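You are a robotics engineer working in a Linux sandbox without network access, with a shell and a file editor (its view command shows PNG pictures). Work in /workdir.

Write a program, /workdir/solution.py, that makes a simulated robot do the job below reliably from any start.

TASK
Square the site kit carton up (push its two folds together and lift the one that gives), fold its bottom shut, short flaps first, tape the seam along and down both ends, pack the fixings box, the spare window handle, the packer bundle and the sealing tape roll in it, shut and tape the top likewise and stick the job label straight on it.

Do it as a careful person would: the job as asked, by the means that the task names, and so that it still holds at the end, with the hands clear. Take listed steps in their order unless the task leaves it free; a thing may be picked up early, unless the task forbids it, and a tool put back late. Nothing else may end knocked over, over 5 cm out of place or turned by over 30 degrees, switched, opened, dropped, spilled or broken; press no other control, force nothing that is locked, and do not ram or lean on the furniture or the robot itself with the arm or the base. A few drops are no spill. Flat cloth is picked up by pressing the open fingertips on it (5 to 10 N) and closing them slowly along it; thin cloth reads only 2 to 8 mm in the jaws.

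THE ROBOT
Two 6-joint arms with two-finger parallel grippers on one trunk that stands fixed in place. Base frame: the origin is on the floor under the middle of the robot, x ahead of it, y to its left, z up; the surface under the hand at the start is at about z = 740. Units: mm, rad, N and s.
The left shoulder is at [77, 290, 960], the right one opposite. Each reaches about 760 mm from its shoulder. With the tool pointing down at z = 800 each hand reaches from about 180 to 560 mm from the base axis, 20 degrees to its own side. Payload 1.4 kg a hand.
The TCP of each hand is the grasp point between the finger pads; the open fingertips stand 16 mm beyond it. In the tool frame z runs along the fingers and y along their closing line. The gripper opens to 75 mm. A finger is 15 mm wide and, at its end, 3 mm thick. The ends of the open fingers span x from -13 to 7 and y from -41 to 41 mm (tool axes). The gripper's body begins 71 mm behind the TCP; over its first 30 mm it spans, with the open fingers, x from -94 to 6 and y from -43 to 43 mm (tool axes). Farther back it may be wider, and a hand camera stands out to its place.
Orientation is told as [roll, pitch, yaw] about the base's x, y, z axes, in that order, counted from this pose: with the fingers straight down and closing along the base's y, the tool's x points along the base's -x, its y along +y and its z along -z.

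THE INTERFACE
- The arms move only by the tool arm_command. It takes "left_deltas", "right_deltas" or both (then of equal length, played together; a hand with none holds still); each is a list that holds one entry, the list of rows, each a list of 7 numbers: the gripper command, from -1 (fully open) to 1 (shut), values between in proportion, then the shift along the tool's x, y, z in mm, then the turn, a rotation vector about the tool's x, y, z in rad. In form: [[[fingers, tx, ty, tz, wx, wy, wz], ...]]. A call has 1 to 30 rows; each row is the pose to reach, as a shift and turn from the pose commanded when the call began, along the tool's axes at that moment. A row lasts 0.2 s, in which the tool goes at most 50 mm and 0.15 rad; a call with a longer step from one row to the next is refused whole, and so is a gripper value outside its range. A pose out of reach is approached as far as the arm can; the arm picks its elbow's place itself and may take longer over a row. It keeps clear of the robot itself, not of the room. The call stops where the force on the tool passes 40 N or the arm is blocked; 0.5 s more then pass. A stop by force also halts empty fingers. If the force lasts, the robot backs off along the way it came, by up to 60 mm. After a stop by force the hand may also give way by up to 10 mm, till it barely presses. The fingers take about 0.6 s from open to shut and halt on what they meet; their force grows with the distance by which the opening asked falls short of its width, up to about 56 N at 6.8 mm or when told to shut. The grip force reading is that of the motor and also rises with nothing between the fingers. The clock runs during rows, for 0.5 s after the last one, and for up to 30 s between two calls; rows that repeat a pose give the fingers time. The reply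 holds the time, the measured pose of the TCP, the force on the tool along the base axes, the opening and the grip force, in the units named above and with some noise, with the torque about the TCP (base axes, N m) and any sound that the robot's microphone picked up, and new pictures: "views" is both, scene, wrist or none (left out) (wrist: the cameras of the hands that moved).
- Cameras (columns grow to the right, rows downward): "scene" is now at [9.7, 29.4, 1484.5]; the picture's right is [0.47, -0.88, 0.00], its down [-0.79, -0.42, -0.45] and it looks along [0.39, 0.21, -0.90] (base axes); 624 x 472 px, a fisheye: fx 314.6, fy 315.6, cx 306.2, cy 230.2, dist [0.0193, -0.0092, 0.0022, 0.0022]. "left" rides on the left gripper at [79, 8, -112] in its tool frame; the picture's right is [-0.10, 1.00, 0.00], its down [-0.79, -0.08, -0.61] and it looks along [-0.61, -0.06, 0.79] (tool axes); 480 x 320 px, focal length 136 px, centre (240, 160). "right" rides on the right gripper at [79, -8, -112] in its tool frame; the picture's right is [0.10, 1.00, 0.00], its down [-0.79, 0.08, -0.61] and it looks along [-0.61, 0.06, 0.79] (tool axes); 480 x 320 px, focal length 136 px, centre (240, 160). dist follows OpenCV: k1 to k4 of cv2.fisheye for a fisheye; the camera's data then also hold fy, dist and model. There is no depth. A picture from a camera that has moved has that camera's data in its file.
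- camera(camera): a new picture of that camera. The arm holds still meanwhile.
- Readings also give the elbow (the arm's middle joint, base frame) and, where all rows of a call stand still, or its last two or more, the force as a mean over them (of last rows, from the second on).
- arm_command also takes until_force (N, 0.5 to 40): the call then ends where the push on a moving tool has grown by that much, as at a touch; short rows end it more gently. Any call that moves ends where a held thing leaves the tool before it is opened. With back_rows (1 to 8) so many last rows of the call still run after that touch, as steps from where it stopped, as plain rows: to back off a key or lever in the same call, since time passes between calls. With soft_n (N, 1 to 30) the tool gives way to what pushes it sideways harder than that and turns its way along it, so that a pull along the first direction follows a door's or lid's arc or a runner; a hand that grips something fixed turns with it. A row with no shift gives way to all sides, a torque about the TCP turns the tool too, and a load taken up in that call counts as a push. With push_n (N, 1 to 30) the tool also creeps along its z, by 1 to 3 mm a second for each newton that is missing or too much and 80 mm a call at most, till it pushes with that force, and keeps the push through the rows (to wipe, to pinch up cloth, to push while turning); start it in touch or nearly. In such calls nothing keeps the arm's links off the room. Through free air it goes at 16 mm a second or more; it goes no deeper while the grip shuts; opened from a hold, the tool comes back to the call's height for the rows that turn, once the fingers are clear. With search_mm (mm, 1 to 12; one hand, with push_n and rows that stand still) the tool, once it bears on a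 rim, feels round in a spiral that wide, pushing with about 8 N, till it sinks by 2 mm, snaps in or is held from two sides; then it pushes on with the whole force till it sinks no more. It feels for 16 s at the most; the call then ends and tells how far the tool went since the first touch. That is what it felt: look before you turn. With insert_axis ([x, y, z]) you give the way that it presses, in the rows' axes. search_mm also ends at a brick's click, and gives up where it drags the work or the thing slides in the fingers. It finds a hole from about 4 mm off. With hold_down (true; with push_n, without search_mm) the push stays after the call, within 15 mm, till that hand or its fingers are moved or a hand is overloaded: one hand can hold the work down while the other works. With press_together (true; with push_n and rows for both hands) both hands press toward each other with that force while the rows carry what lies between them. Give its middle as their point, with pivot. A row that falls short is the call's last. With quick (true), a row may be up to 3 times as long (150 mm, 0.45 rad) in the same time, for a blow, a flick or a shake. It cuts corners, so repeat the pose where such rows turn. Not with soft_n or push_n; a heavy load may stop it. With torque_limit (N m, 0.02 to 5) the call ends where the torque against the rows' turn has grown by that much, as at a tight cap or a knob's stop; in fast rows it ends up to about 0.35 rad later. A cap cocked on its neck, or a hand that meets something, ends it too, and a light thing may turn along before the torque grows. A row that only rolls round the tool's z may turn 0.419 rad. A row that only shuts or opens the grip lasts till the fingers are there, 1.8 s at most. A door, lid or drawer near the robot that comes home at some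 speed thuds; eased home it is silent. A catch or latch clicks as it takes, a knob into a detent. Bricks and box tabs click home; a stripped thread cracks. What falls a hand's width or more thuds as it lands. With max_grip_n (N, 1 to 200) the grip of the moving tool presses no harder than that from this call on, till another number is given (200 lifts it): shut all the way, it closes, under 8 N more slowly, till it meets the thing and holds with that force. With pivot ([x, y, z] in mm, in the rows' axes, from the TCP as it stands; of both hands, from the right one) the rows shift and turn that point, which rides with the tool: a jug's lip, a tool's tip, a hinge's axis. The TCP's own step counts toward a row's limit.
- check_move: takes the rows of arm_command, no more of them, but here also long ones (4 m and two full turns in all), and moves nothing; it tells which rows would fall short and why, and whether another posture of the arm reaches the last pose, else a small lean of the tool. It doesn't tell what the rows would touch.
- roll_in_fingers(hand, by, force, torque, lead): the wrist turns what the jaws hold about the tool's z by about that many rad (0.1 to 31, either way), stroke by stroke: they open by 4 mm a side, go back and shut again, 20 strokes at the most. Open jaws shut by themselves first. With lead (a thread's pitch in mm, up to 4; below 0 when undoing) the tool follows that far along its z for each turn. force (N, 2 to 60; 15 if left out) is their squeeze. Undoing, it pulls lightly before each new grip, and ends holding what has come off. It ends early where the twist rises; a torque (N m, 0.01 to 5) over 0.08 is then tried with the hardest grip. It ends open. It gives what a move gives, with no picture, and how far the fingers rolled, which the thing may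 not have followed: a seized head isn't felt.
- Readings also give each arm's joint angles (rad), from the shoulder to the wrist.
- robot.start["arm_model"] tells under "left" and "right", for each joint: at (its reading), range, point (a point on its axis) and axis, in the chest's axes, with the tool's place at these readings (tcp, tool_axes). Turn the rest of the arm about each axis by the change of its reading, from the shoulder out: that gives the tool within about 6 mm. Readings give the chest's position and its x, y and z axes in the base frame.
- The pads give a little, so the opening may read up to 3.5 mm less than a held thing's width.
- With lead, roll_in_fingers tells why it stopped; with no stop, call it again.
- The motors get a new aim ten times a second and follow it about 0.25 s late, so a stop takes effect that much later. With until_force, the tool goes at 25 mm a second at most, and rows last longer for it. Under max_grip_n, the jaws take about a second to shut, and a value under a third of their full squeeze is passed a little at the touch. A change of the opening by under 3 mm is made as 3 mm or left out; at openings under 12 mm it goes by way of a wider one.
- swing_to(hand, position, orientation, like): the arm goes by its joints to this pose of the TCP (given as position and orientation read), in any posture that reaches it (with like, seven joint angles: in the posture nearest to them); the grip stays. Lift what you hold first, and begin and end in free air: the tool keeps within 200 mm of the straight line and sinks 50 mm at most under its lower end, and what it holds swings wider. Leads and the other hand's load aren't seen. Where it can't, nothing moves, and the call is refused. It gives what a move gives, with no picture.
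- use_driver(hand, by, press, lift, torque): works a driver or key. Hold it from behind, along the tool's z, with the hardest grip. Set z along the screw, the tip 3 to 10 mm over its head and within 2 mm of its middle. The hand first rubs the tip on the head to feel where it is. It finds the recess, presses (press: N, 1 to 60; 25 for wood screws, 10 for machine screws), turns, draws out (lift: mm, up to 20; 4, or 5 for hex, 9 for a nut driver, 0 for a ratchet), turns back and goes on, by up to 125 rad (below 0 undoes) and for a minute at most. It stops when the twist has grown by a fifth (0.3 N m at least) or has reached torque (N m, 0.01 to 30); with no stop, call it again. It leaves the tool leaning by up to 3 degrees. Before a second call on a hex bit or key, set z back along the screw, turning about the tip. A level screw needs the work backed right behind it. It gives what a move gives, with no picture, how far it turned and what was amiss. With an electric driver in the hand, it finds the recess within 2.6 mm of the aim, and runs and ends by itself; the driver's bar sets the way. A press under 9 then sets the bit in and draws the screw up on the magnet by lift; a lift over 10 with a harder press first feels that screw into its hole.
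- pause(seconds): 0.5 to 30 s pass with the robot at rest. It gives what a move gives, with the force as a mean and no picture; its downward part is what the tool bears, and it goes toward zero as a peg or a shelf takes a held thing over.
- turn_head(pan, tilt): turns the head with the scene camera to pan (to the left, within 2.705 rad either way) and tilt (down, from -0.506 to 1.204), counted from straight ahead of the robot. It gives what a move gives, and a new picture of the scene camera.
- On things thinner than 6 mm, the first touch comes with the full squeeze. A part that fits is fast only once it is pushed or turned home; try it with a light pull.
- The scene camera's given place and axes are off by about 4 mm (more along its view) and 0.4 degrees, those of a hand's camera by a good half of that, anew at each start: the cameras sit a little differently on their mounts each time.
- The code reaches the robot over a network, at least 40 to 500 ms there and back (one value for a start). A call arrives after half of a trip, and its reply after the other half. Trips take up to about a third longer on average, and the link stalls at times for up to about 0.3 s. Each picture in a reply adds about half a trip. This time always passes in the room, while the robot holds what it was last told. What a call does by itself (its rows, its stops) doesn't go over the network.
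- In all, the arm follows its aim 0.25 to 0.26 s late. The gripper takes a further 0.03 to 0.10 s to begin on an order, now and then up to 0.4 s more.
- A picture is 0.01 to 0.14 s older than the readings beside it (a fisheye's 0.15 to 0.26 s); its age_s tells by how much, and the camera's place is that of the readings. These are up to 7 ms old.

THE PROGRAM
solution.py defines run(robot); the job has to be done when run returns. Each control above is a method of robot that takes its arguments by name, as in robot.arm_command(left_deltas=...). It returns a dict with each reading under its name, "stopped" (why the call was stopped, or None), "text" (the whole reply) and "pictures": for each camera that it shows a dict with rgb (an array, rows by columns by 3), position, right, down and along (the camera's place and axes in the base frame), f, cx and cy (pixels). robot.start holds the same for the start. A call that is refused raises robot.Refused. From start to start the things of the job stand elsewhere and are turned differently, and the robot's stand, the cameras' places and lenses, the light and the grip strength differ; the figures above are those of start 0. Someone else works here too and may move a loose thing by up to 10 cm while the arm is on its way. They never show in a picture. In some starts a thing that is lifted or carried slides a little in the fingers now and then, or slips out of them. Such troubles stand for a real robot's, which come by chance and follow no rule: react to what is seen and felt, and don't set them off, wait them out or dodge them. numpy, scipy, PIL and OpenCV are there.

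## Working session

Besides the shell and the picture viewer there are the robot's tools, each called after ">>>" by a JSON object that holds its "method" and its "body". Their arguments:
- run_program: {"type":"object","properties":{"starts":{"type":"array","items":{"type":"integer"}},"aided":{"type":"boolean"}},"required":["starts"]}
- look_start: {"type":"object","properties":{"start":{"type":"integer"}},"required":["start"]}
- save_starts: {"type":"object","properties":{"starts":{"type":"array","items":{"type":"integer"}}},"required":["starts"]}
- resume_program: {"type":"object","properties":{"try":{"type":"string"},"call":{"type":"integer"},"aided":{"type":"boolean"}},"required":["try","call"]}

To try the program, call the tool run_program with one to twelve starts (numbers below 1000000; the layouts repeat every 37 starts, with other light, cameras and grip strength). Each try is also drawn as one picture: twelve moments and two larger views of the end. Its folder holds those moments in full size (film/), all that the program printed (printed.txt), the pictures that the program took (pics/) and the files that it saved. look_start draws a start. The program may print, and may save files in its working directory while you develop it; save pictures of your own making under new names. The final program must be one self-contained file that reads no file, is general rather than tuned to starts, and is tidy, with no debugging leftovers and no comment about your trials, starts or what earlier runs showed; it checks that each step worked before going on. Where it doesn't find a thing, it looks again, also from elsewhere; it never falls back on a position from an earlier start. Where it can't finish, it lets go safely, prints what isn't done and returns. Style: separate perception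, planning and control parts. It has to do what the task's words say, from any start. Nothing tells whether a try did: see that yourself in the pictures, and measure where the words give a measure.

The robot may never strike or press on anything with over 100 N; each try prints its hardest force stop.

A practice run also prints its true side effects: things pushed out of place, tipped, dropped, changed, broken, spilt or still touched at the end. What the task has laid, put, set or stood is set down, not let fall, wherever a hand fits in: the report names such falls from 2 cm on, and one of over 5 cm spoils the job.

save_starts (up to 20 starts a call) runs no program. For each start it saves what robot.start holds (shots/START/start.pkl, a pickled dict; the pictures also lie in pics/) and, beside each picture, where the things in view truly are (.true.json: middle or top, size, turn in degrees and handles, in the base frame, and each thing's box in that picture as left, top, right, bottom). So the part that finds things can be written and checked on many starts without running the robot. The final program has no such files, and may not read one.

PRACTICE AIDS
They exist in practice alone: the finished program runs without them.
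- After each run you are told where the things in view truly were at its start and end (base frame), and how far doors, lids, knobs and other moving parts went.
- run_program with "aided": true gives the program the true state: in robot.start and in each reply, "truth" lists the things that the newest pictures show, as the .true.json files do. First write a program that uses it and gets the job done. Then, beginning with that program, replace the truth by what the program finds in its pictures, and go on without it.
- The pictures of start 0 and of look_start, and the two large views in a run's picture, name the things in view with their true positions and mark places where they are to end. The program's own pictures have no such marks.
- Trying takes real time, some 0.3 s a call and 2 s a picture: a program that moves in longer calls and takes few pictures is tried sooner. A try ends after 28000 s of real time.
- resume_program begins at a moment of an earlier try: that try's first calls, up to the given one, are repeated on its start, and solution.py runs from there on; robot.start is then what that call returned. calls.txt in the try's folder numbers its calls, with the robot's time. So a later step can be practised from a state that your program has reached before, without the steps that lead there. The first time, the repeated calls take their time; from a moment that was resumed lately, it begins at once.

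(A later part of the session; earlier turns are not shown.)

```bash
cd /workdir; mkdir -p src; cat > src/base0.py <<'E'
import numpy as np, pickle
from scipy.spatial.transform import Rotation as Rot
from PIL import Image
np.set_printoptions(precision=2, suppress=True, linewidth=160)
R0 = np.diag([-1.0, 1.0, -1.0])
def unit(v):
    v=np.asarray(v,float); return v/np.linalg.norm(v)
def rpy(o): return Rot.from_euler('xyz', o).as_matrix() @ R0
def to_rpy(R): return Rot.from_matrix(R @ R0.T).as_euler('xyz')
def rv(R): return Rot.from_matrix(R).as_rotvec()
def rot(v): return Rot.from_rotvec(v).as_matrix()
class Bot:
    def __init__(s, robot):
        s.r=robot; s.last=robot.start
        s.cmd={h:(np.array(s.last[h+'_position'],float), rpy(s.last[h+'_orientation'])) for h in ('left','right')}
        s.g={'left':-1,'right':-1}
    def pose(s,h): return np.array(s.last[h+'_position'],float), rpy(s.last[h+'_orientation'])
    def move(s,h,p,R,step=30,astep=0.12,views='none',**kw):
        p=np.array(p,float); p0,Rc=s.cmd[h]
        w=rv(Rc.T@R)
        n=int(max(1,np.ceil(np.linalg.norm(p-p0)/step),np.ceil(np.linalg.norm(w)/astep)))
        way=[(p0+(p-p0)*k/n, Rc@rot(w*k/n)) for k in range(1,n+1)]
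        while way:
            part,way=way[:30],way[30:]
            pc,Rc=s.cmd[h]
            rows=[[s.g[h],*(Rc.T@(a-pc)),*rv(Rc.T@B)] for a,B in part]
            rows=[[float(x) for x in r] for r in rows]
            s.last=s.r.arm_command(**{h+'_deltas':[rows]},views=views if not way else 'none',**kw)
            s.cmd[h]=part[-1]
            if s.last['stopped']: print('STOP',s.last['stopped']); break
        return s.last
E
cat src/base0.py > solution.py; cat >> solution.py <<'E'
def run(robot):
    b=Bot(robot)
    for t in robot.start['truth']: print(t['name'], t.get('centre'))
    r=b.move('left',[300,420,1000],rpy([0,0,0.3]))
    print(r['text'])
    print(r.keys())
    # leaflet
    r=b.move('right',[520,-200,960],rpy([0,-0.5,0]),views='wrist')
    print(r['text'])
    r=b.move('right',[300,-450,1000],rpy([0,0,-0.3]),views='wrist')
    r=robot.turn_head(pan=-0.2,tilt=0.7)
    print(r['text'])
    for t in r['truth']: print(t)
    r=robot.turn_head(pan=-0.7,tilt=1.0)
    for t in r['truth']: 
        if 'gun' in t['name']: print(t)
    r=robot.turn_head(pan=0,tilt=1.0)
E
```

```text
(no output)
```

>>> {"method": "run_program", "body": {"starts": [1], "aided": true}}

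```text
start 1: the program ran to its end; ended at 12 s after 6 calls; force stops 0; side effects: none; picture: runs/004_start1/film.png
truly, at the start (base frame, mm): fixings box middle [315.0, 66.0, 756.0], turned 29.0 degrees; site kit carton inside top [439.0, -61.0, 818.0], turned -103.0 degrees; spare window handle middle [502.0, 311.0, 749.0], turned 83.0 degrees; packer bundle middle [262.0, 224.0, 752.0], turned 74.0 degrees; sealing tape roll middle [438.0, 157.0, 750.0], turned 148.0 degrees; job label middle [602.0, 171.0, 815.0], turned -109.0 degrees; site kit carton front bottom flap middle [396.0, -51.0, 742.0], turned to 0.0 degrees (shut 90.0, open 0.0); site kit carton back bottom flap middle [362.0, -196.0, 751.0], turned to 0.0 degrees (shut 90.0, open 0.0); site kit carton left bottom flap middle [408.0, -17.0, 748.0], turned to 0.0 degrees (shut 90.0, open 0.0); site kit carton back wall middle [446.0, -216.0, 751.0], turned to 178.0 degrees (shut 90.0, open 0.0); site kit carton left wall middle [488.0, -36.0, 748.0], turned to 2.0 degrees (shut 90.0, open 0.0); site kit carton left top flap middle [569.0, -55.0, 748.0], turned to 0.0 degrees (shut 90.0, open 0.0); site kit carton back top flap middle [530.0, -236.0, 751.0], turned to 0.0 degrees (shut 90.0, open 0.0); label feeder middle [627.0, 163.0, 777.0], turned -109.0 degrees; leaflet middle [733.0, -158.0, 873.0], turned -88.0 degrees
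truly, at the end (base frame, mm): fixings box middle [315.0, 66.0, 756.0], turned 29.0 degrees; site kit carton inside top [439.0, -61.0, 818.0], turned -103.0 degrees; spare window handle middle [502.0, 311.0, 749.0], turned 83.0 degrees; packer bundle middle [262.0, 224.0, 752.0], turned 74.0 degrees; sealing tape roll middle [438.0, 157.0, 750.0], turned 148.0 degrees; job label middle [602.0, 171.0, 815.0], turned -109.0 degrees; red tape gun middle [498.0, -468.0, 769.0], turned 4.0 degrees; site kit carton back bottom flap middle [362.0, -196.0, 751.0], turned to 0.0 degrees (shut 90.0, open 0.0); site kit carton back wall middle [446.0, -216.0, 751.0], turned to 178.0 degrees (shut 90.0, open 0.0); site kit carton back top flap middle [530.0, -236.0, 751.0], turned to 0.0 degrees (shut 90.0, open 0.0)
truly, parts that move: site kit carton front bottom flap turns from 90 (shut) to 0 (open) degrees: 0 at the start, 0 to 0 on the way, 0 at the end; site kit carton back bottom flap turns from 90 (shut) to 0 (open) degrees: 0 at the start, 0 to 0 on the way, 0 at the end; site kit carton left bottom flap turns from 90 (shut) to 0 (open) degrees: 0 at the start, 0 to 0 on the way, 0 at the end; site kit carton back wall turns from 90 (shut) to 0 (open) degrees: 178 at the start, 178 to 178 on the way, 178 at the end; site kit carton left wall turns from 90 (shut) to 0 (open) degrees: 2 at the start, 2 to 2 on the way, 2 at the end; site kit carton left top flap turns from 90 (shut) to 0 (open) degrees: 0 at the start, 0 to 0 on the way, 0 at the end; site kit carton back top flap turns from 90 (shut) to 0 (open) degrees: 0 at the start, 0 to 0 on the way, 0 at the end; site kit carton front top flap turns from 90 (shut) to 0 (open) degrees: 0 at the start, 0 to 0 on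 the way, 0 at the end
entation: [0.012, -0.01, 0.304]
left_force: [-1.3, -1.1, -0.5]
left_torque: [0.06, 0.04, 0.06]
left_opening: 75.0
left_gripper_force: 0.1
left_joint angles: [-0.433, 0.143, 0.0, 1.597, 1.389, 1.583, -0.129]
left_elbow: [111.9, 324.0, 1221.0]
right_position: [300.8, -447.6, 1000.0]
right_orientation: [0.002, -0.009, -0.305]
right_force: [-1.6, 0.4, -2.1]
right_torque: [-0.01, -0.04, -0.03]
right_opening: 75.0
right_gripper_force: 0.0
right_joint angles: [-0.52, 0.199, 0.0, 1.525, 1.41, 1.567, -0.213]
right_elbow: [122.9, -335.8, 1219.1]
chest position: [0.2, 0.2, 960.1]
chest axes: [[1.0, 0.0, 0.0], [0.0, 1.0, 0.0], [0.0, 0.0, 1.0]]
head pan, tilt: [-0.201, 0.7]
{'name': 'fixings box', 'centre': [315.0, 66.0, 756.0], 'size': [110.0, 50.0, 32.0], 'yaw': 29.0, 'tilt': 0, 'foot_top_z': [740.0, 772.0]}
{'name': 'site kit carton inside', 'top': [439.0, -61.0, 818.0], 'size': [208.0, 138.0], 'yaw': -103.0}
{'name': 'spare window handle', 'centre': [502.0, 311.0, 749.0], 'size': [142.0, 40.0, 18.0], 'yaw': 83.0, 'tilt': 0, 'foot_top_z': [740.0, 758.0]}
{'name': 'packer bundle', 'centre': [262.0, 224.0, 752.0], 'size': [100.0, 29.0, 24.0], 'yaw': 74.0, 'tilt': 0, 'foot_top_z': [740.0, 764.0]}
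{'name': 'sealing tape roll', 'centre': [438.0, 157.0, 750.0], 'size': [54.0, 54.0, 20.0], 'yaw': 148.0, 'tilt': 0, 'foot_top_z': [740.0, 760.0]}
{'name': 'job label', 'centre': [602.0, 171.0, 815.0], 'size': [76.0, 114.0, 0.0], 'yaw': -109.0, 'tilt': 0, 'foot_top_z': [814.0, 816.0]}
{'name': 'red tape gun', 'centre': [498.0, -468.0, 769.0], 'size': [307.0, 125.0, 58.0], 'yaw': 4.0, 'tilt': 0, 'foot_top_z': [740.0, 798.0], 'handles': [[405.0, -491.0, 769.0]]}
{'name': 'site kit carton back bottom flap', 'centre': [362.0, -196.0, 751.0], 'handles': [[324.0, -224.0, 751.0]], 'moves': 'turns', 'axis': [-0.23, -0.97, 0.0], 'pivot': [399.0, -205.0, 751.0], 'now': 0.0, 'shut_open': [90.0, 0.0]}
{'name': 'site kit carton back wall', 'centre': [446.0, -216.0, 751.0], 'moves': 'turns', 'axis': [-0.97, 0.23, 0.0], 'pivot': [420.0, -323.0, 749.0], 'now': 178.0, 'shut_open': [90.0, 0.0]}
{'name': 'site kit carton back top flap', 'centre': [530.0, -236.0, 751.0], 'handles': [[559.0, -243.0, 751.0]], 'moves': 'turns', 'axis': [0.23, 0.97, 0.0], 'pivot': [492.0, -227.0, 751.0], 'now': 0.0, 'shut_open': [90.0, 0.0]}
{'name': 'red tape gun', 'centre': [498.0, -468.0, 769.0], 'size': [307.0, 125.0, 58.0], 'yaw': 4.0, 'tilt': 0, 'foot_top_z': [740.0, 798.0], 'handles': [[405.0, -491.0, 769.0]]}
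```

```bash
cd /workdir; ls -R runs/004_start1; cat runs/004_start1/calls.txt | cut -c1-300; head -45 runs/004_start1/printed.txt | cut -c1-400 | tail -32
```

```text
runs/004_start1:
calls.txt
film
film.png
pics
printed.txt
solution.py

runs/004_start1/film:
00_0s.png
01_0s.png
02_7s.png
03_7s.png
04_9s.png
05_9s.png
06_10s.png
07_10s.png
08_12s.png
09_12s.png
10_12s.png
11_12s.png

runs/004_start1/pics:
000_left.json
000_left.png
000_right.json
000_right.png
000_scene.json
000_scene.png
002_right.json
002_right.png
003_right.json
003_right.png
005_scene.json
005_scene.png
006_scene.json
006_scene.png
007_scene.json
007_scene.png
1 2.0 s arm_command
2 4.2 s arm_command
3 7.2 s arm_command
4 8.7 s turn_head
5 10.1 s turn_head
6 11.8 s turn_head
label feeder [627.0, 163.0, 777.0]
leaflet [733.0, -158.0, 873.0]
clock: 2.0
left_position: [300.0, 419.4, 998.4]
left_orientation: [0.012, -0.008, 0.302]
left_force: [-1.5, -1.4, -1.5]
left_torque: [0.04, -0.05, 0.03]
left_opening: 75.0
left_gripper_force: 0.1
left_joint angles: [-0.433, 0.141, 0.0, 1.599, 1.391, 1.583, -0.131]
left_elbow: [111.9, 324.0, 1221.0]
right_position: [320.6, -89.8, 956.8]
right_orientation: [0.014, -0.003, 0.006]
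right_force: [0.1, 0.7, 0.7]
right_torque: [0.03, 0.0, -0.01]
right_opening: 75.0
right_gripper_force: 0.0
right_joint angles: [0.6, 0.37, 0.0, 1.477, 1.285, 1.56, 0.595]
right_elbow: [155.1, -234.8, 1205.9]
left joints allow a turn about the tool's z of: [1.92, -2.269]
chest position: [0.2, 0.2, 960.1]
chest axes: [[1.0, 0.0, 0.0], [0.0, 1.0, 0.0], [0.0, 0.0, 1.0]]
head pan, tilt: [-0.098, 1.201]
dict_keys(['stopped', 'text', 'clock', 'left_position', 'left_orientation', 'left_force', 'left_torque', 'left_opening', 'left_gripper_force', 'left_joint angles', 'left_elbow', 'right_position', 'right_orientation', 'right_force', 'right_torque', 'right_opening', 'right_gripper_force', 'right_joint angles', 'right_elbow', "left joints allow a turn about the tool's z of", 'chest position', 'chest 
clock: 4.2
left_position: [300.2, 419.5, 998.5]
left_orientation: [0.014, -0.01, 0.304]
left_force: [-1.8, -1.0, -0.9]
left_torque: [0.04, -0.03, 0.06]
left_opening: 75.0
left_gripper_force: 0.0
left_joint angles: [-0.433, 0.141, 0.0, 1.599, 1.389, 1.583, -0.129]
```

```bash
cd /workdir; cat > mont.py <<'E'
#!/usr/bin/env python3
"""mont.py out cols scale file[:x0,y0,x1,y1] ..."""
import sys
from PIL import Image, ImageDraw
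out,cols,sc=sys.argv[1],int(sys.argv[2]),float(sys.argv[3])
ims=[]
for a in sys.argv[4:]:
    f,*c=a.split(':'); im=Image.open(f).convert('RGB')
    s=sc
    if c:
        im=im.crop(tuple(map(int,c[0].split(','))))
        if len(c)>1: s=float(c[1])
    im=im.resize((int(im.width*s),int(im.height*s)),Image.LANCZOS)
    ImageDraw.Draw(im).text((2,2),'/'.join(f.split('/')[-3::2]),fill=(255,0,255))
    ims.append(im)
W=max(i.width for i in ims);H=max(i.height for i in ims)
rows=-(-len(ims)//cols)
M=Image.new('RGB',(W*min(cols,len(ims)),H*rows))
for k,i in enumerate(ims): M.paste(i,(k%cols*W,k//cols*H))
M.save(out)
E
chmod +x mont.py; P=runs/004_start1/pics; ./mont.py tmp/m.png 2 1 $P/005_scene.png:200,130,440,290:4 $P/002_right.png:0,0,480,320:2 $P/003_right.png:120,40,360,200:4 $P/006_scene.png:200,130,440,290:4
```

```text
(no output)
```

View /workdir/tmp/m.png

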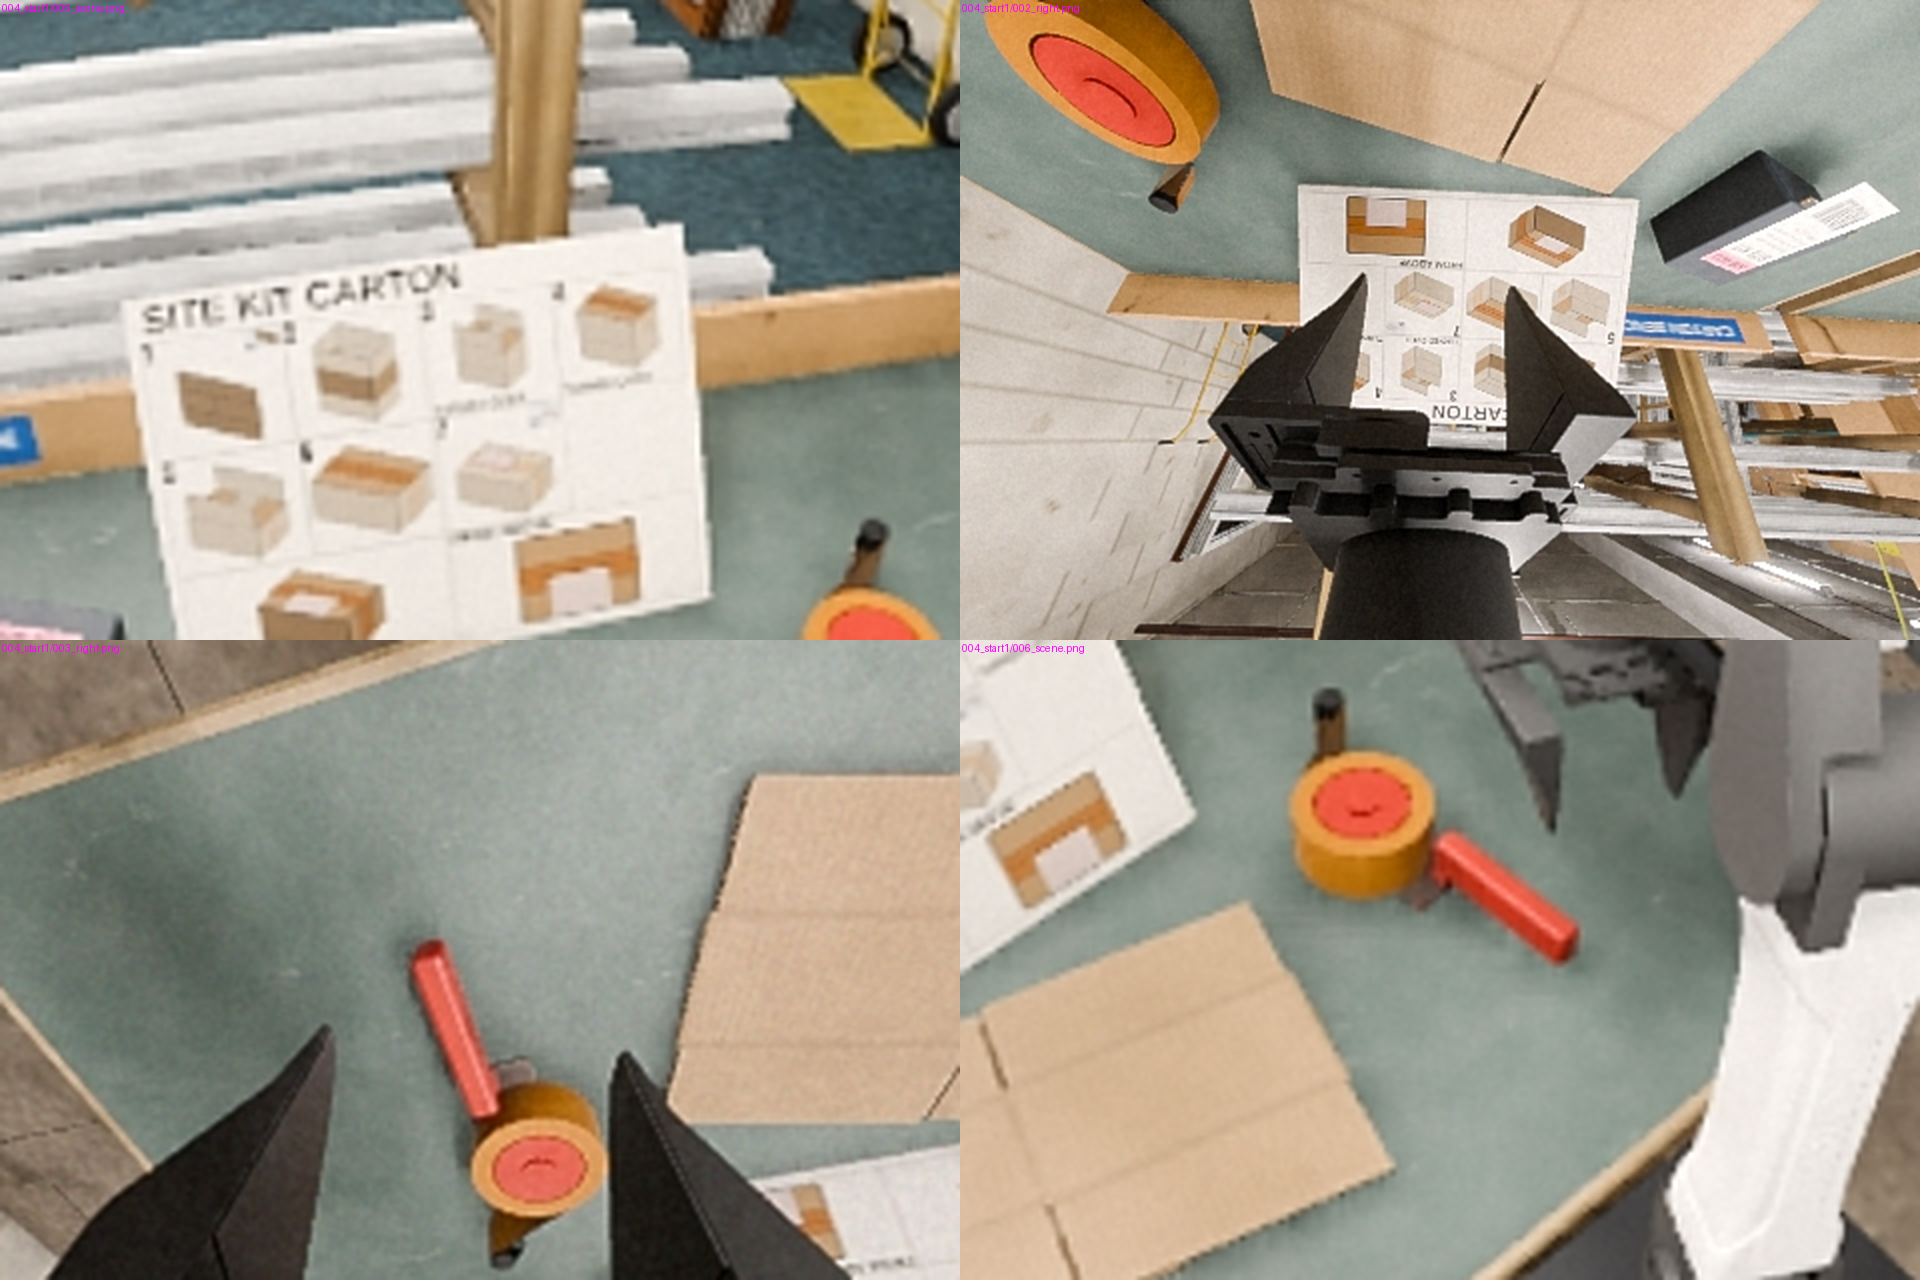

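View /workdir/runs/004_start1/film.png

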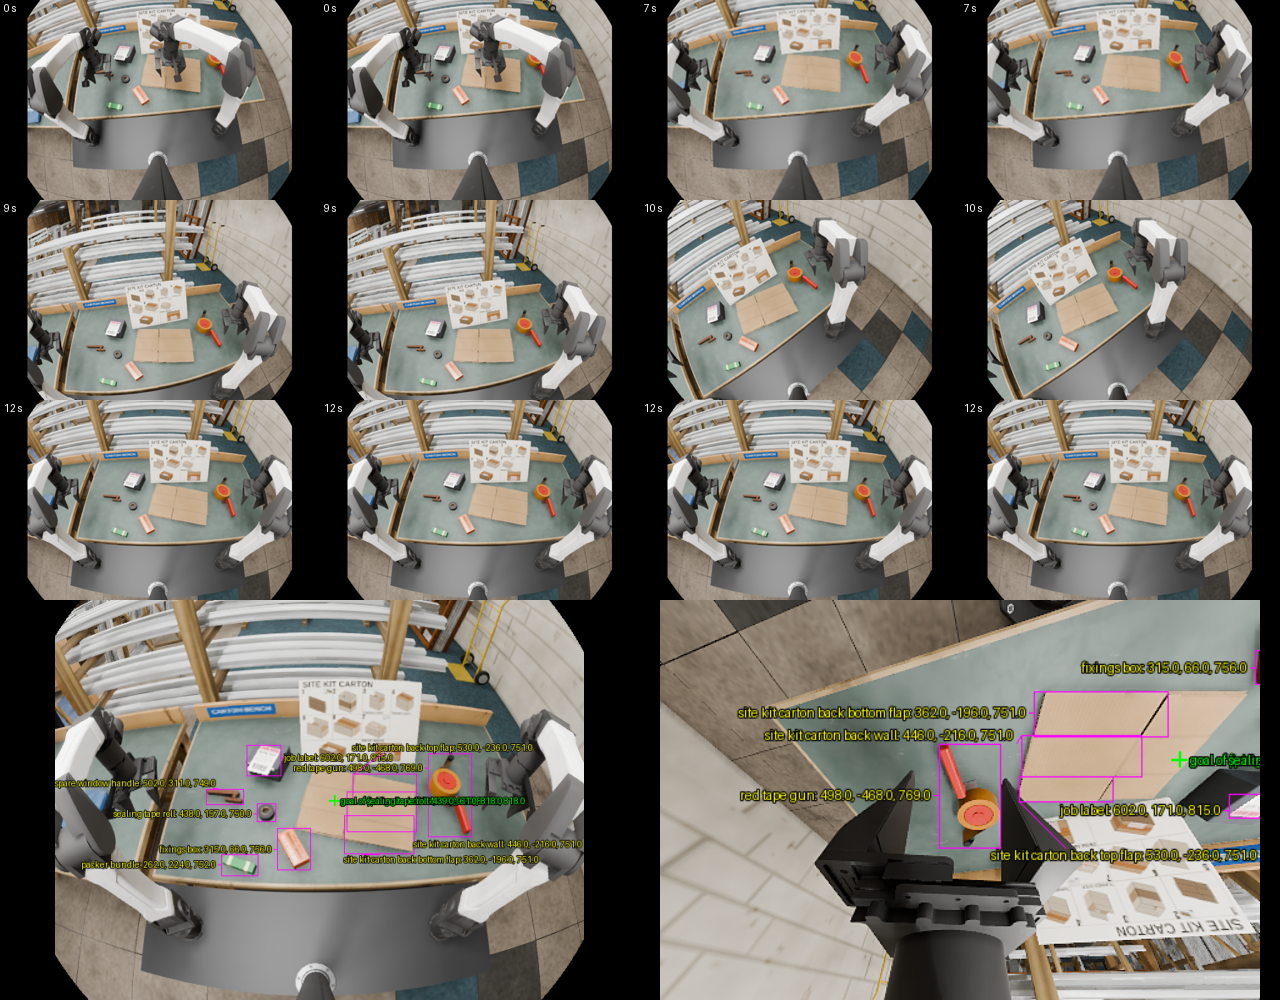

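```bash
cd /workdir; cat > src/kin.py <<'E'
import numpy as np
from scipy.spatial.transform import Rotation as Rot
class Kin:
    def __init__(s, m, chest=(0,0,960)):
        k=[0,1,3,4,5,6]
        s.q0=np.array(m['at'])[k]; s.lim=np.array(m['range'])[k]
        s.pt=np.array(m['point'])[k]+chest; s.ax=np.array(m['axis'])[k]; s.ax/=np.linalg.norm(s.ax,axis=1)[:,None]
        s.tcp=np.array(m['tcp'])+chest
        u,_,v=np.linalg.svd(np.array(m['tool_axes']).T); s.R=u@v
    def fk(s,q,full=False):
        R=np.eye(3);t=np.zeros(3);P=[];A=[]
        for a,p,d in zip(s.ax,s.pt,q-s.q0):
            P.append(R@p+t);A.append(R@a)
            K=np.array([[0,-a[2],a[1]],[a[2],0,-a[0]],[-a[1],a[0],0]])
            M=np.eye(3)+np.sin(d)*K+(1-np.cos(d))*K@K
            t=t+R@(p-M@p);R=R@M
        if full: return R@s.tcp+t,R@s.R,np.array(P),np.array(A)
        return R@s.tcp+t,R@s.R
    def ik(s,p,R,q=None,it=60):
        q=(s.q0 if q is None else np.array(q)).copy()
        for _ in range(it):
            pc,Rc,P,A=s.fk(q,True)
            e=np.r_[p-pc,200*Rot.from_matrix(R@Rc.T).as_rotvec()]
            if np.linalg.norm(e)<0.05: break
            J=np.vstack([np.cross(A,pc-P).T,200*A.T])
            dq=np.linalg.solve(J.T@J+25*np.eye(6),J.T@e)
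            dq*=min(1,0.4/np.abs(dq).max())
            q=np.clip(q+dq,s.lim[:,0],s.lim[:,1])
        return q,np.linalg.norm(e)
E
python3 - <<'E'
import sys;sys.path.insert(0,'src')
from kin import *; from base0 import *
for s in (0,1,5):
  d=pickle.load(open(f'shots/{s}/start.pkl','rb'))
  for h in ('left','right'):
    K=Kin(d['arm_model'][h])
    p,R,P,A=K.fk(np.array([0,0,np.pi/2,0,np.pi/2,0]),True)
    if s==0: print(P);print(A)
    print(h,p,R.T.ravel())
E
```

```text
[[  60.    300.    919.1 ]
 [  79.97  300.01  960.  ]
 [  80.    299.96 1224.03]
 [ 325.01  300.05 1284.01]
 [ 399.09  300.05 1323.48]
 [ 434.33  300.06 1284.04]]
[[ 0.  0. -1.]
 [-0.  1.  0.]
 [-0.  1. -0.]
 [-0.  1. -0.]
 [ 0.  0.  1.]
 [-1.  0.  0.]]
left [ 565.34  300.03 1240.01] [-0.  0. -1.  0.  1.  0.  1. -0. -0.]
[[  60.   -300.    919.1 ]
 [  79.99 -300.01  960.  ]
 [  80.01 -299.96 1223.95]
 [ 325.05 -300.01 1284.  ]
 [ 399.02 -299.99 1323.51]
 [ 434.36 -300.   1284.02]]
[[ 0.  0.  1.]
 [ 0.  1.  0.]
 [ 0.  1. -0.]
 [ 0.  1.  0.]
 [-0. -0. -1.]
 [ 1.  0.  0.]]
right [ 565.36 -299.98 1239.94] [ 0. -0. -1. -0.  1. -0.  1.  0.  0.]
left [ 565.32  299.95 1239.99] [-0. -0. -1.  0.  1. -0.  1. -0. -0.]
right [ 565.3  -299.98 1239.96] [-0. -0. -1. -0.  1. -0.  1.  0. -0.]
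left [ 565.3   300.01 1240.05] [ 0.  0. -1. -0.  1.  0.  1.  0.  0.]
right [ 565.3  -299.97 1240.07] [-0.  0. -1. -0.  1.  0.  1.  0. -0.]
```

```bash
cd /workdir; cat > src/kin.py <<'E'
import numpy as np
LIM = np.array([[-2.583, 3.019], [-1.536, 2.059], [0.035, 3.054], [-1.536, 1.536], [0.035, 3.107], [-2.059, 2.059]])
def ik(hand, p, R):
    s = 1.0 if hand == 'left' else -1.0
    x, z = R[:, 0], R[:, 2]
    w = np.asarray(p, float) - 166.3 * z - 44.0 * x - [60.0, 300.0 * s, 960.0]
    az = np.arctan2(w[1], w[0])
    rad = np.array([np.cos(az), np.sin(az), 0.0]); lat = np.array([-np.sin(az), np.cos(az), 0.0])
    side = np.arcsin(np.clip(z @ lat, -1, 1))
    pitch = np.arctan2(-z[2], z @ rad)
    if pitch < -2: pitch += 2*np.pi
    r = np.hypot(w[0], w[1]) - 20.0 - 74.0 * np.cos(pitch)
    h = w[2] + 74.0 * np.sin(pitch)
    d = np.hypot(r, h); a, b = 264.0, 252.24
    if d >= a + b or d<20: return None
    q2 = np.arctan2(r, h) - np.arccos((a * a + d * d - b * b) / (2 * a * d))
    q3 = np.pi - np.arccos((a * a + b * b - d * d) / (2 * a * b)) + np.arctan2(60, 245)
    q4 = pitch - (q2 + q3 - np.pi / 2)
    x0 = -np.sin(pitch) * rad - np.cos(pitch) * np.array([0, 0, 1.0])
    roll = np.arctan2(np.cross(x0, x) @ z, x0 @ x)
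    return np.array([-s * az, q2, q3, q4, np.pi / 2 + s * side, -s * roll])
def margin(hand, p, R):
    q = ik(hand, p, R)
    if q is None: return -9.0
    m=np.minimum(q - LIM[:, 0], LIM[:, 1] - q)
    m[2]=min(m[2],q[2]-0.45)
    return float(m.min())
E
python3 - <<'E'
import sys;sys.path.insert(0,'src')
from kin import *; from base0 import *
np.set_printoptions(precision=3)
for s in (0,1):
  d=pickle.load(open(f'shots/{s}/start.pkl','rb'))
  for h in ('left','right'):
    print(ik(h,d[h+'_position'],rpy(d[h+'_orientation'])),d[h+'_joint angles'])
print(ik('left',[300,419.4,998.4],rpy([.012,-.008,.302])))
# reach map tool down
for z in (750,850,920,1000,1050):
  print('z',z)
  for y in (300,200,100,0,-100,-200,-300):
    xs=[x for x in range(100,900,10) if margin('left',[x,y,z],rpy([0,0,np.arctan2(y-300,x-60)]))>0]
    xs2=[x for x in range(100,900,10) if margin('left',[x,y,z],rpy([0,0,np.arctan2(y-300,x-60)])@rot([0,0.6,0]).T)>0]
    print('  y',y,(min(xs),max(xs)) if xs else None,(min(xs2),max(xs2)) if xs2 else None,end='')
  print()
print(rpy([0,0,0])@rot([0,0.6,0]).T)
E
```

```text
[0.513 0.222 1.566 1.338 1.583 0.509] [0.513, 0.223, 0.0, 1.566, 1.339, 1.583, 0.51]
[0.348 0.327 1.536 1.262 1.56  0.348] [0.347, 0.326, 0.0, 1.536, 1.262, 1.56, 0.347]
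[0.238 0.17  1.734 1.213 1.581 0.236] [0.237, 0.169, 0.0, 1.733, 1.213, 1.58, 0.236]
[0.6   0.37  1.476 1.285 1.561 0.594] [0.6, 0.37, 0.0, 1.477, 1.285, 1.56, 0.595]
[-0.433  0.143  1.597  1.391  1.582 -0.131]
z 750
  y 300 (120, 540) (270, 690)  y 200 (100, 530) (240, 680)  y 100 (100, 500) (100, 660)  y 0 (100, 440) (100, 610)  y -100 (100, 340) (100, 550)  y -200 None (100, 440)  y -300 None (100, 260)
z 850
  y 300 (100, 530) (150, 680)  y 200 (100, 520) (100, 670)  y 100 (100, 480) (100, 640)  y 0 (100, 420) (100, 600)  y -100 (100, 310) (100, 530)  y -200 None (100, 420)  y -300 None (100, 210)
z 920
  y 300 (100, 500) (120, 650)  y 200 (100, 480) (100, 650)  y 100 (100, 450) (100, 620)  y 0 (100, 380) (100, 570)  y -100 (100, 240) (100, 500)  y -200 None (100, 380)  y -300 None None
z 1000
  y 300 (160, 410) (120, 620)  y 200 (100, 400) (100, 610)  y 100 (100, 350) (100, 580)  y 0 (100, 240) (100, 530)  y -100 None (100, 450)  y -200 None (100, 310)  y -300 None None
z 1050
  y 300 None (130, 580)  y 200 None (100, 570)  y 100 None (100, 540)  y 0 None (100, 490)  y -100 None (100, 400)  y -200 None (100, 220)  y -300 None None
[[-0.825  0.     0.565]
 [ 0.     1.     0.   ]
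 [-0.565  0.    -0.825]]
```

```bash
cd /workdir; cat src/kin.py src/base0.py > solution.py; cat >> solution.py <<'E'
def frame(z, xh):
    z=unit(z); x=unit(np.array(xh,float)-np.dot(xh,z)*z); return np.array([x,np.cross(z,x),z]).T
def go(b,h,p,R,**kw):
    m=margin(h,p,R); print(h,np.round(p),'margin',round(m,2))
    if m>-0.05: return b.move(h,p,R,**kw)
def run(robot):
    b=Bot(robot)
    b.move('left',[300,420,1000],rpy([0,0,0.3]))
    # leaflet, seen with the tool
    n=unit([0.81,0,-0.59])
    for y,t in ((-270,60),(-120,60),(-50,60),(-270,-20),(-120,-20),(-200,-90)):
        c=np.array([733,y,873])+t*np.array([0.59,0,0.81])
        R=frame(n,[0,0,-1])
        go(b,'right',c-n*55-R[:,0]*60,R,views='wrist')
    go(b,'right',[450,-300,920],rpy([0,0,0]))
    # gun: nose at 640,-455
    go(b,'right',[600,-470,840],rpy([0,-0.4,0]),views='wrist')
    go(b,'right',[660,-470,830],rpy([0,-0.6,0]),views='wrist')
    go(b,'right',[520,-470,840],rpy([0,-0.1,0]),views='wrist')
    go(b,'right',[560,-390,830],frame([0.35,-0.3,-1],[0,1,0]),views='wrist')
    go(b,'right',[580,-460,850],rpy([0,-0.3,0]))
    go(b,'right',[560,-540,830],frame([0.35,0.2,-1],[0,-1,0]),views='wrist')
    go(b,'right',[400,-480,900],rpy([0,0,0]))
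    # feeder
    go(b,'left',[450,200,900],frame([0.8,-0.2,-0.6],[0,0,-1]),views='wrist')
    go(b,'left',[500,200,830],frame([0.8,-0.2,-0.3],[0,0,-1]),views='wrist')
    go(b,'left',[600,170,870],frame([0.8,-0.2,-0.6],[0,0,-1]),views='wrist')
E
```

```text
(no output)
```

>>> {"method": "run_program", "body": {"starts": [1]}}

```text
start 1: the program ran to its end; ended at 33 s after 13 calls; force stops 0; side effects: site label is still touched; picture: runs/005_start1/film.png
truly, at the start (base frame, mm): fixings box middle [315.0, 66.0, 756.0], turned 29.0 degrees; site kit carton inside top [439.0, -61.0, 818.0], turned -103.0 degrees; spare window handle middle [502.0, 311.0, 749.0], turned 83.0 degrees; packer bundle middle [262.0, 224.0, 752.0], turned 74.0 degrees; sealing tape roll middle [438.0, 157.0, 750.0], turned 148.0 degrees; job label middle [602.0, 171.0, 815.0], turned -109.0 degrees; site kit carton front bottom flap middle [396.0, -51.0, 742.0], turned to 0.0 degrees (shut 90.0, open 0.0); site kit carton back bottom flap middle [362.0, -196.0, 751.0], turned to 0.0 degrees (shut 90.0, open 0.0); site kit carton left bottom flap middle [408.0, -17.0, 748.0], turned to 0.0 degrees (shut 90.0, open 0.0); site kit carton back wall middle [446.0, -216.0, 751.0], turned to 178.0 degrees (shut 90.0, open 0.0); site kit carton left wall middle [488.0, -36.0, 748.0], turned to 2.0 degrees (shut 90.0, open 0.0); site kit carton left top flap middle [569.0, -55.0, 748.0], turned to 0.0 degrees (shut 90.0, open 0.0); site kit carton back top flap middle [530.0, -236.0, 751.0], turned to 0.0 degrees (shut 90.0, open 0.0); label feeder middle [627.0, 163.0, 777.0], turned -109.0 degrees; leaflet middle [733.0, -158.0, 873.0], turned -88.0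 degrees
truly, at the end (base frame, mm): site kit carton middle [480.0, -70.0, 742.0], turned -103.0 degrees; fixings box middle [315.0, 66.0, 756.0], turned 29.0 degrees; site kit carton inside top [439.0, -61.0, 818.0], turned -103.0 degrees; spare window handle middle [502.0, 311.0, 749.0], turned 83.0 degrees; packer bundle middle [262.0, 224.0, 752.0], turned 74.0 degrees; sealing tape roll middle [438.0, 157.0, 750.0], turned 148.0 degrees; job label middle [602.0, 171.0, 815.0], turned -109.0 degrees; label feeder middle [627.0, 163.0, 777.0], turned -109.0 degrees; red tape gun middle [498.0, -468.0, 769.0], turned 4.0 degrees; site kit carton left wall middle [488.0, -36.0, 748.0], turned to 2.0 degrees (shut 90.0, open 0.0); site kit carton left bottom flap middle [408.0, -17.0, 748.0], turned to 0.0 degrees (shut 90.0, open 0.0); site kit carton left top flap middle [569.0, -55.0, 748.0], turned to 0.0 degrees (shut 90.0, open 0.0); site kit carton right wall middle [437.0, -251.0, 744.0], turned to 2.0 degrees (shut 90.0, open 0.0); site kit carton right bottom flap middle [357.0, -231.0, 744.0], turned to -0.0 degrees (shut 90.0, open 0.0); site kit carton front bottom flap middle [396.0, -51.0, 742.0], turned to 0.0 degrees (shut 90.0, open 0.0); site kit carton back wall middle [446.0, -216.0, 751.0], turned to 178.0 degrees (shut 90.0, open 0.0)
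truly, parts that move: site kit carton front bottom flap turns from 90 (shut) to 0 (open) degrees: 0 at the start, 0 to 0 on the way, 0 at the end; site kit carton back bottom flap turns from 90 (shut) to 0 (open) degrees: 0 at the start, 0 to 0 on the way, 0 at the end; site kit carton left bottom flap turns from 90 (shut) to 0 (open) degrees: 0 at the start, 0 to 0 on the way, 0 at the end; site kit carton back wall turns from 90 (shut) to 0 (open) degrees: 178 at the start, 178 to 178 on the way, 178 at the end; site kit carton left wall turns from 90 (shut) to 0 (open) degrees: 2 at the start, 2 to 2 on the way, 2 at the end; site kit carton left top flap turns from 90 (shut) to 0 (open) degrees: 0 at the start, 0 to 0 on the way, 0 at the end; site kit carton back top flap turns from 90 (shut) to 0 (open) degrees: 0 at the start, 0 to 0 on the way, 0 at the end; site kit carton right top flap turns from 90 (shut) to 0 (open) degrees: -0 at the start, -0 to -0 on the way, -0 at the end
right [ 759. -270. 1002.] margin -9.0
right [ 759. -120. 1002.] margin -9.0
right [ 759.  -50. 1002.] margin -9.0
right [ 712. -270.  938.] margin 0.43
right [ 712. -120.  938.] margin -9.0
right [ 671. -200.  881.] margin 0.86
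right [ 450 -300  920] margin 0.24
right [ 600 -470  840] margin 0.11
right [ 660 -470  830] margin -9.0
right [ 520 -470  840] margin 0.22
right [ 560 -390  830] margin 0.68
right [ 580 -460  850] margin -0.01
right [ 560 -540  830] margin 0.02
right [ 400 -480  900] margin 0.34
left [450 200 900] margin 0.66
left [500 200 830] margin 0.44
left [600 170 870] margin 1.29
```

```bash
cd /workdir; P=runs/005_start1/pics; ls $P | grep png | tr '\n' ' '; ./mont.py tmp/m.png 3 1.3 $(ls $P/*.png | grep -v 000_)
```

```text
000_left.png 000_right.png 000_scene.png 002_right.png 004_right.png 006_right.png 008_right.png 009_right.png 012_right.png 015_left.png 016_left.png 017_left.png 
```

View /workdir/tmp/m.png

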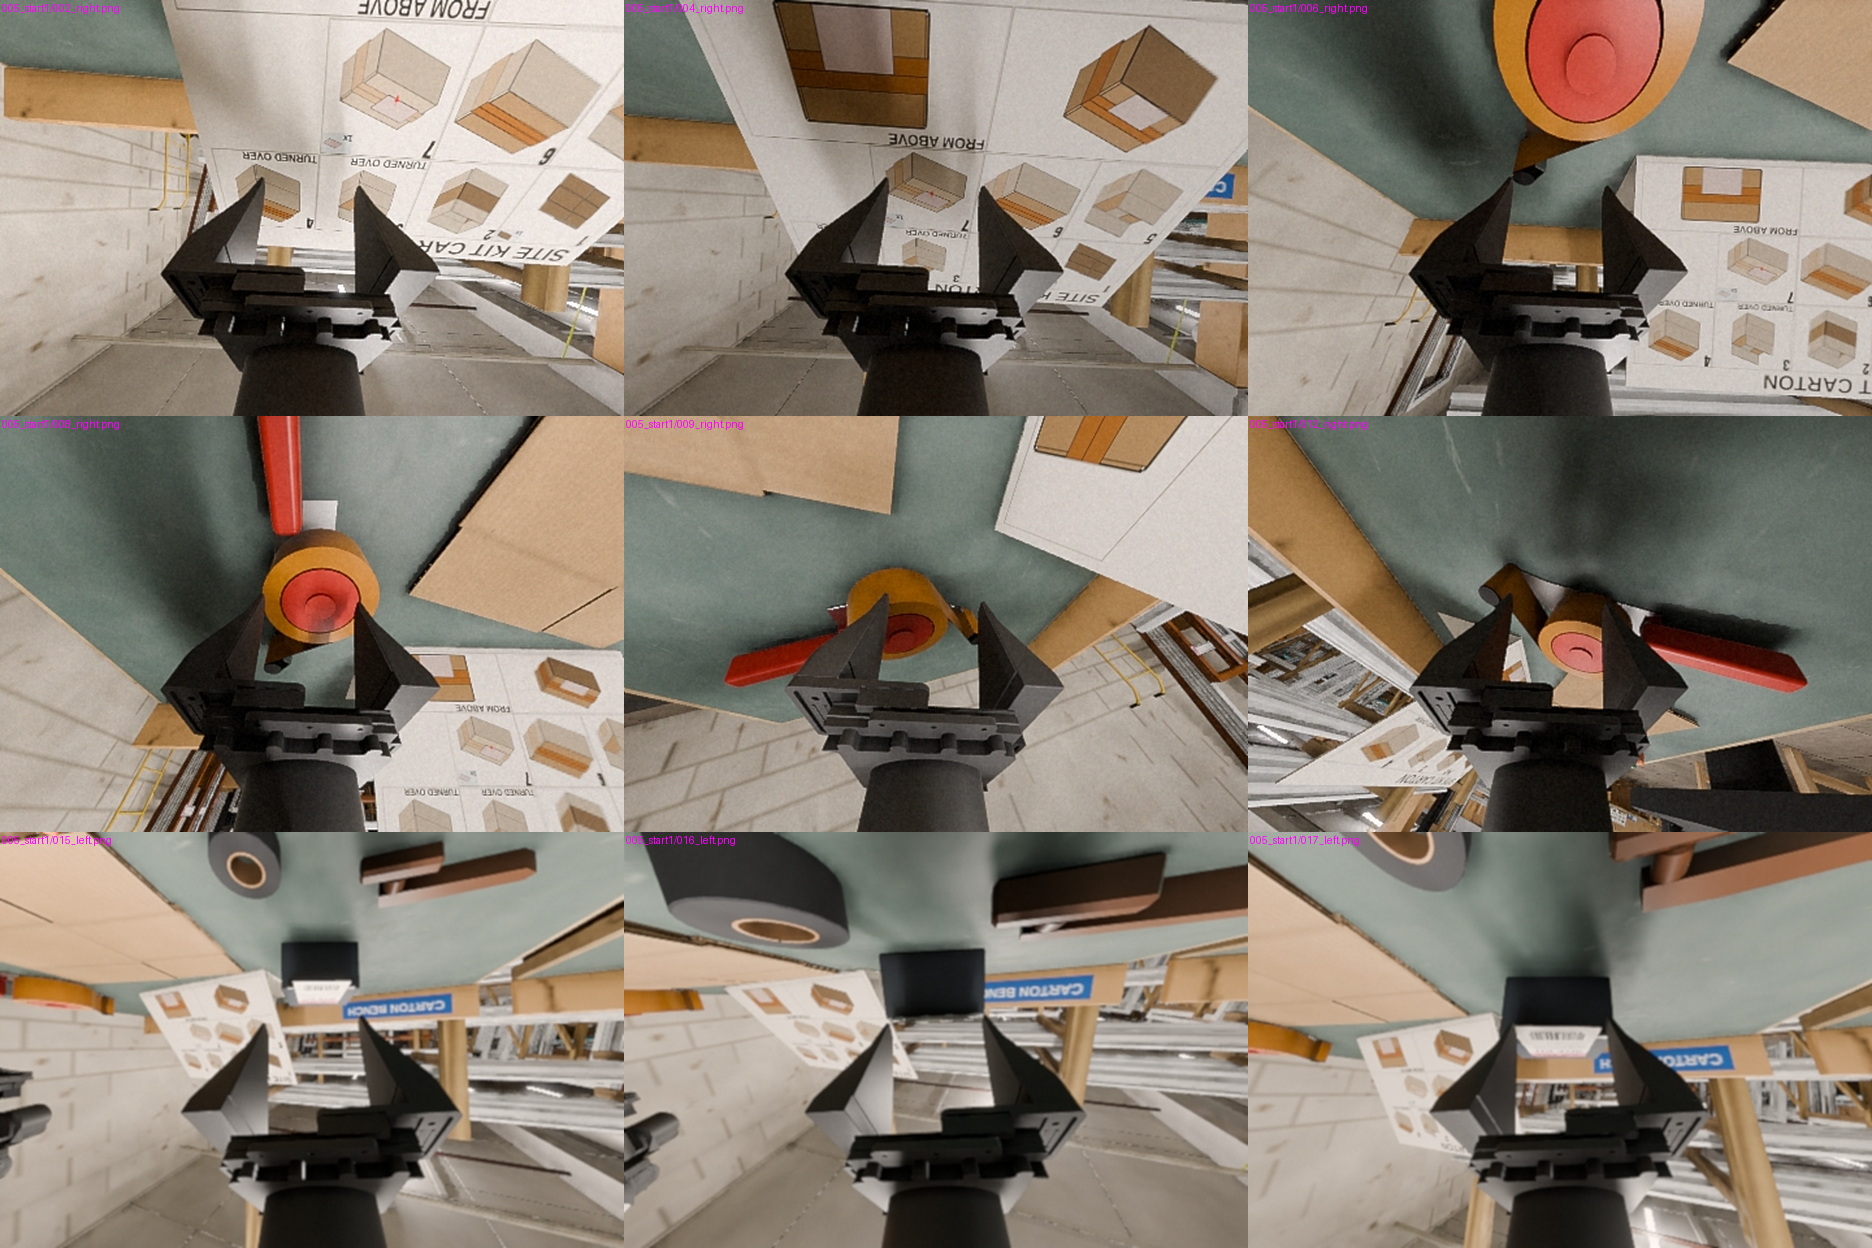

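```bash
cd /workdir; P=runs/005_start1/pics; ./mont.py tmp/m.png 3 1 $P/006_right.png:170,70,290,160:5 $P/009_right.png:210,100,330,190:5 $P/012_right.png:160,100,280,190:5 $P/008_right.png:180,120,300,210:5 $P/002_right.png:240,10,380,130:4 $P/004_right.png:330,10,480,130:4
```

```text
(no output)
```

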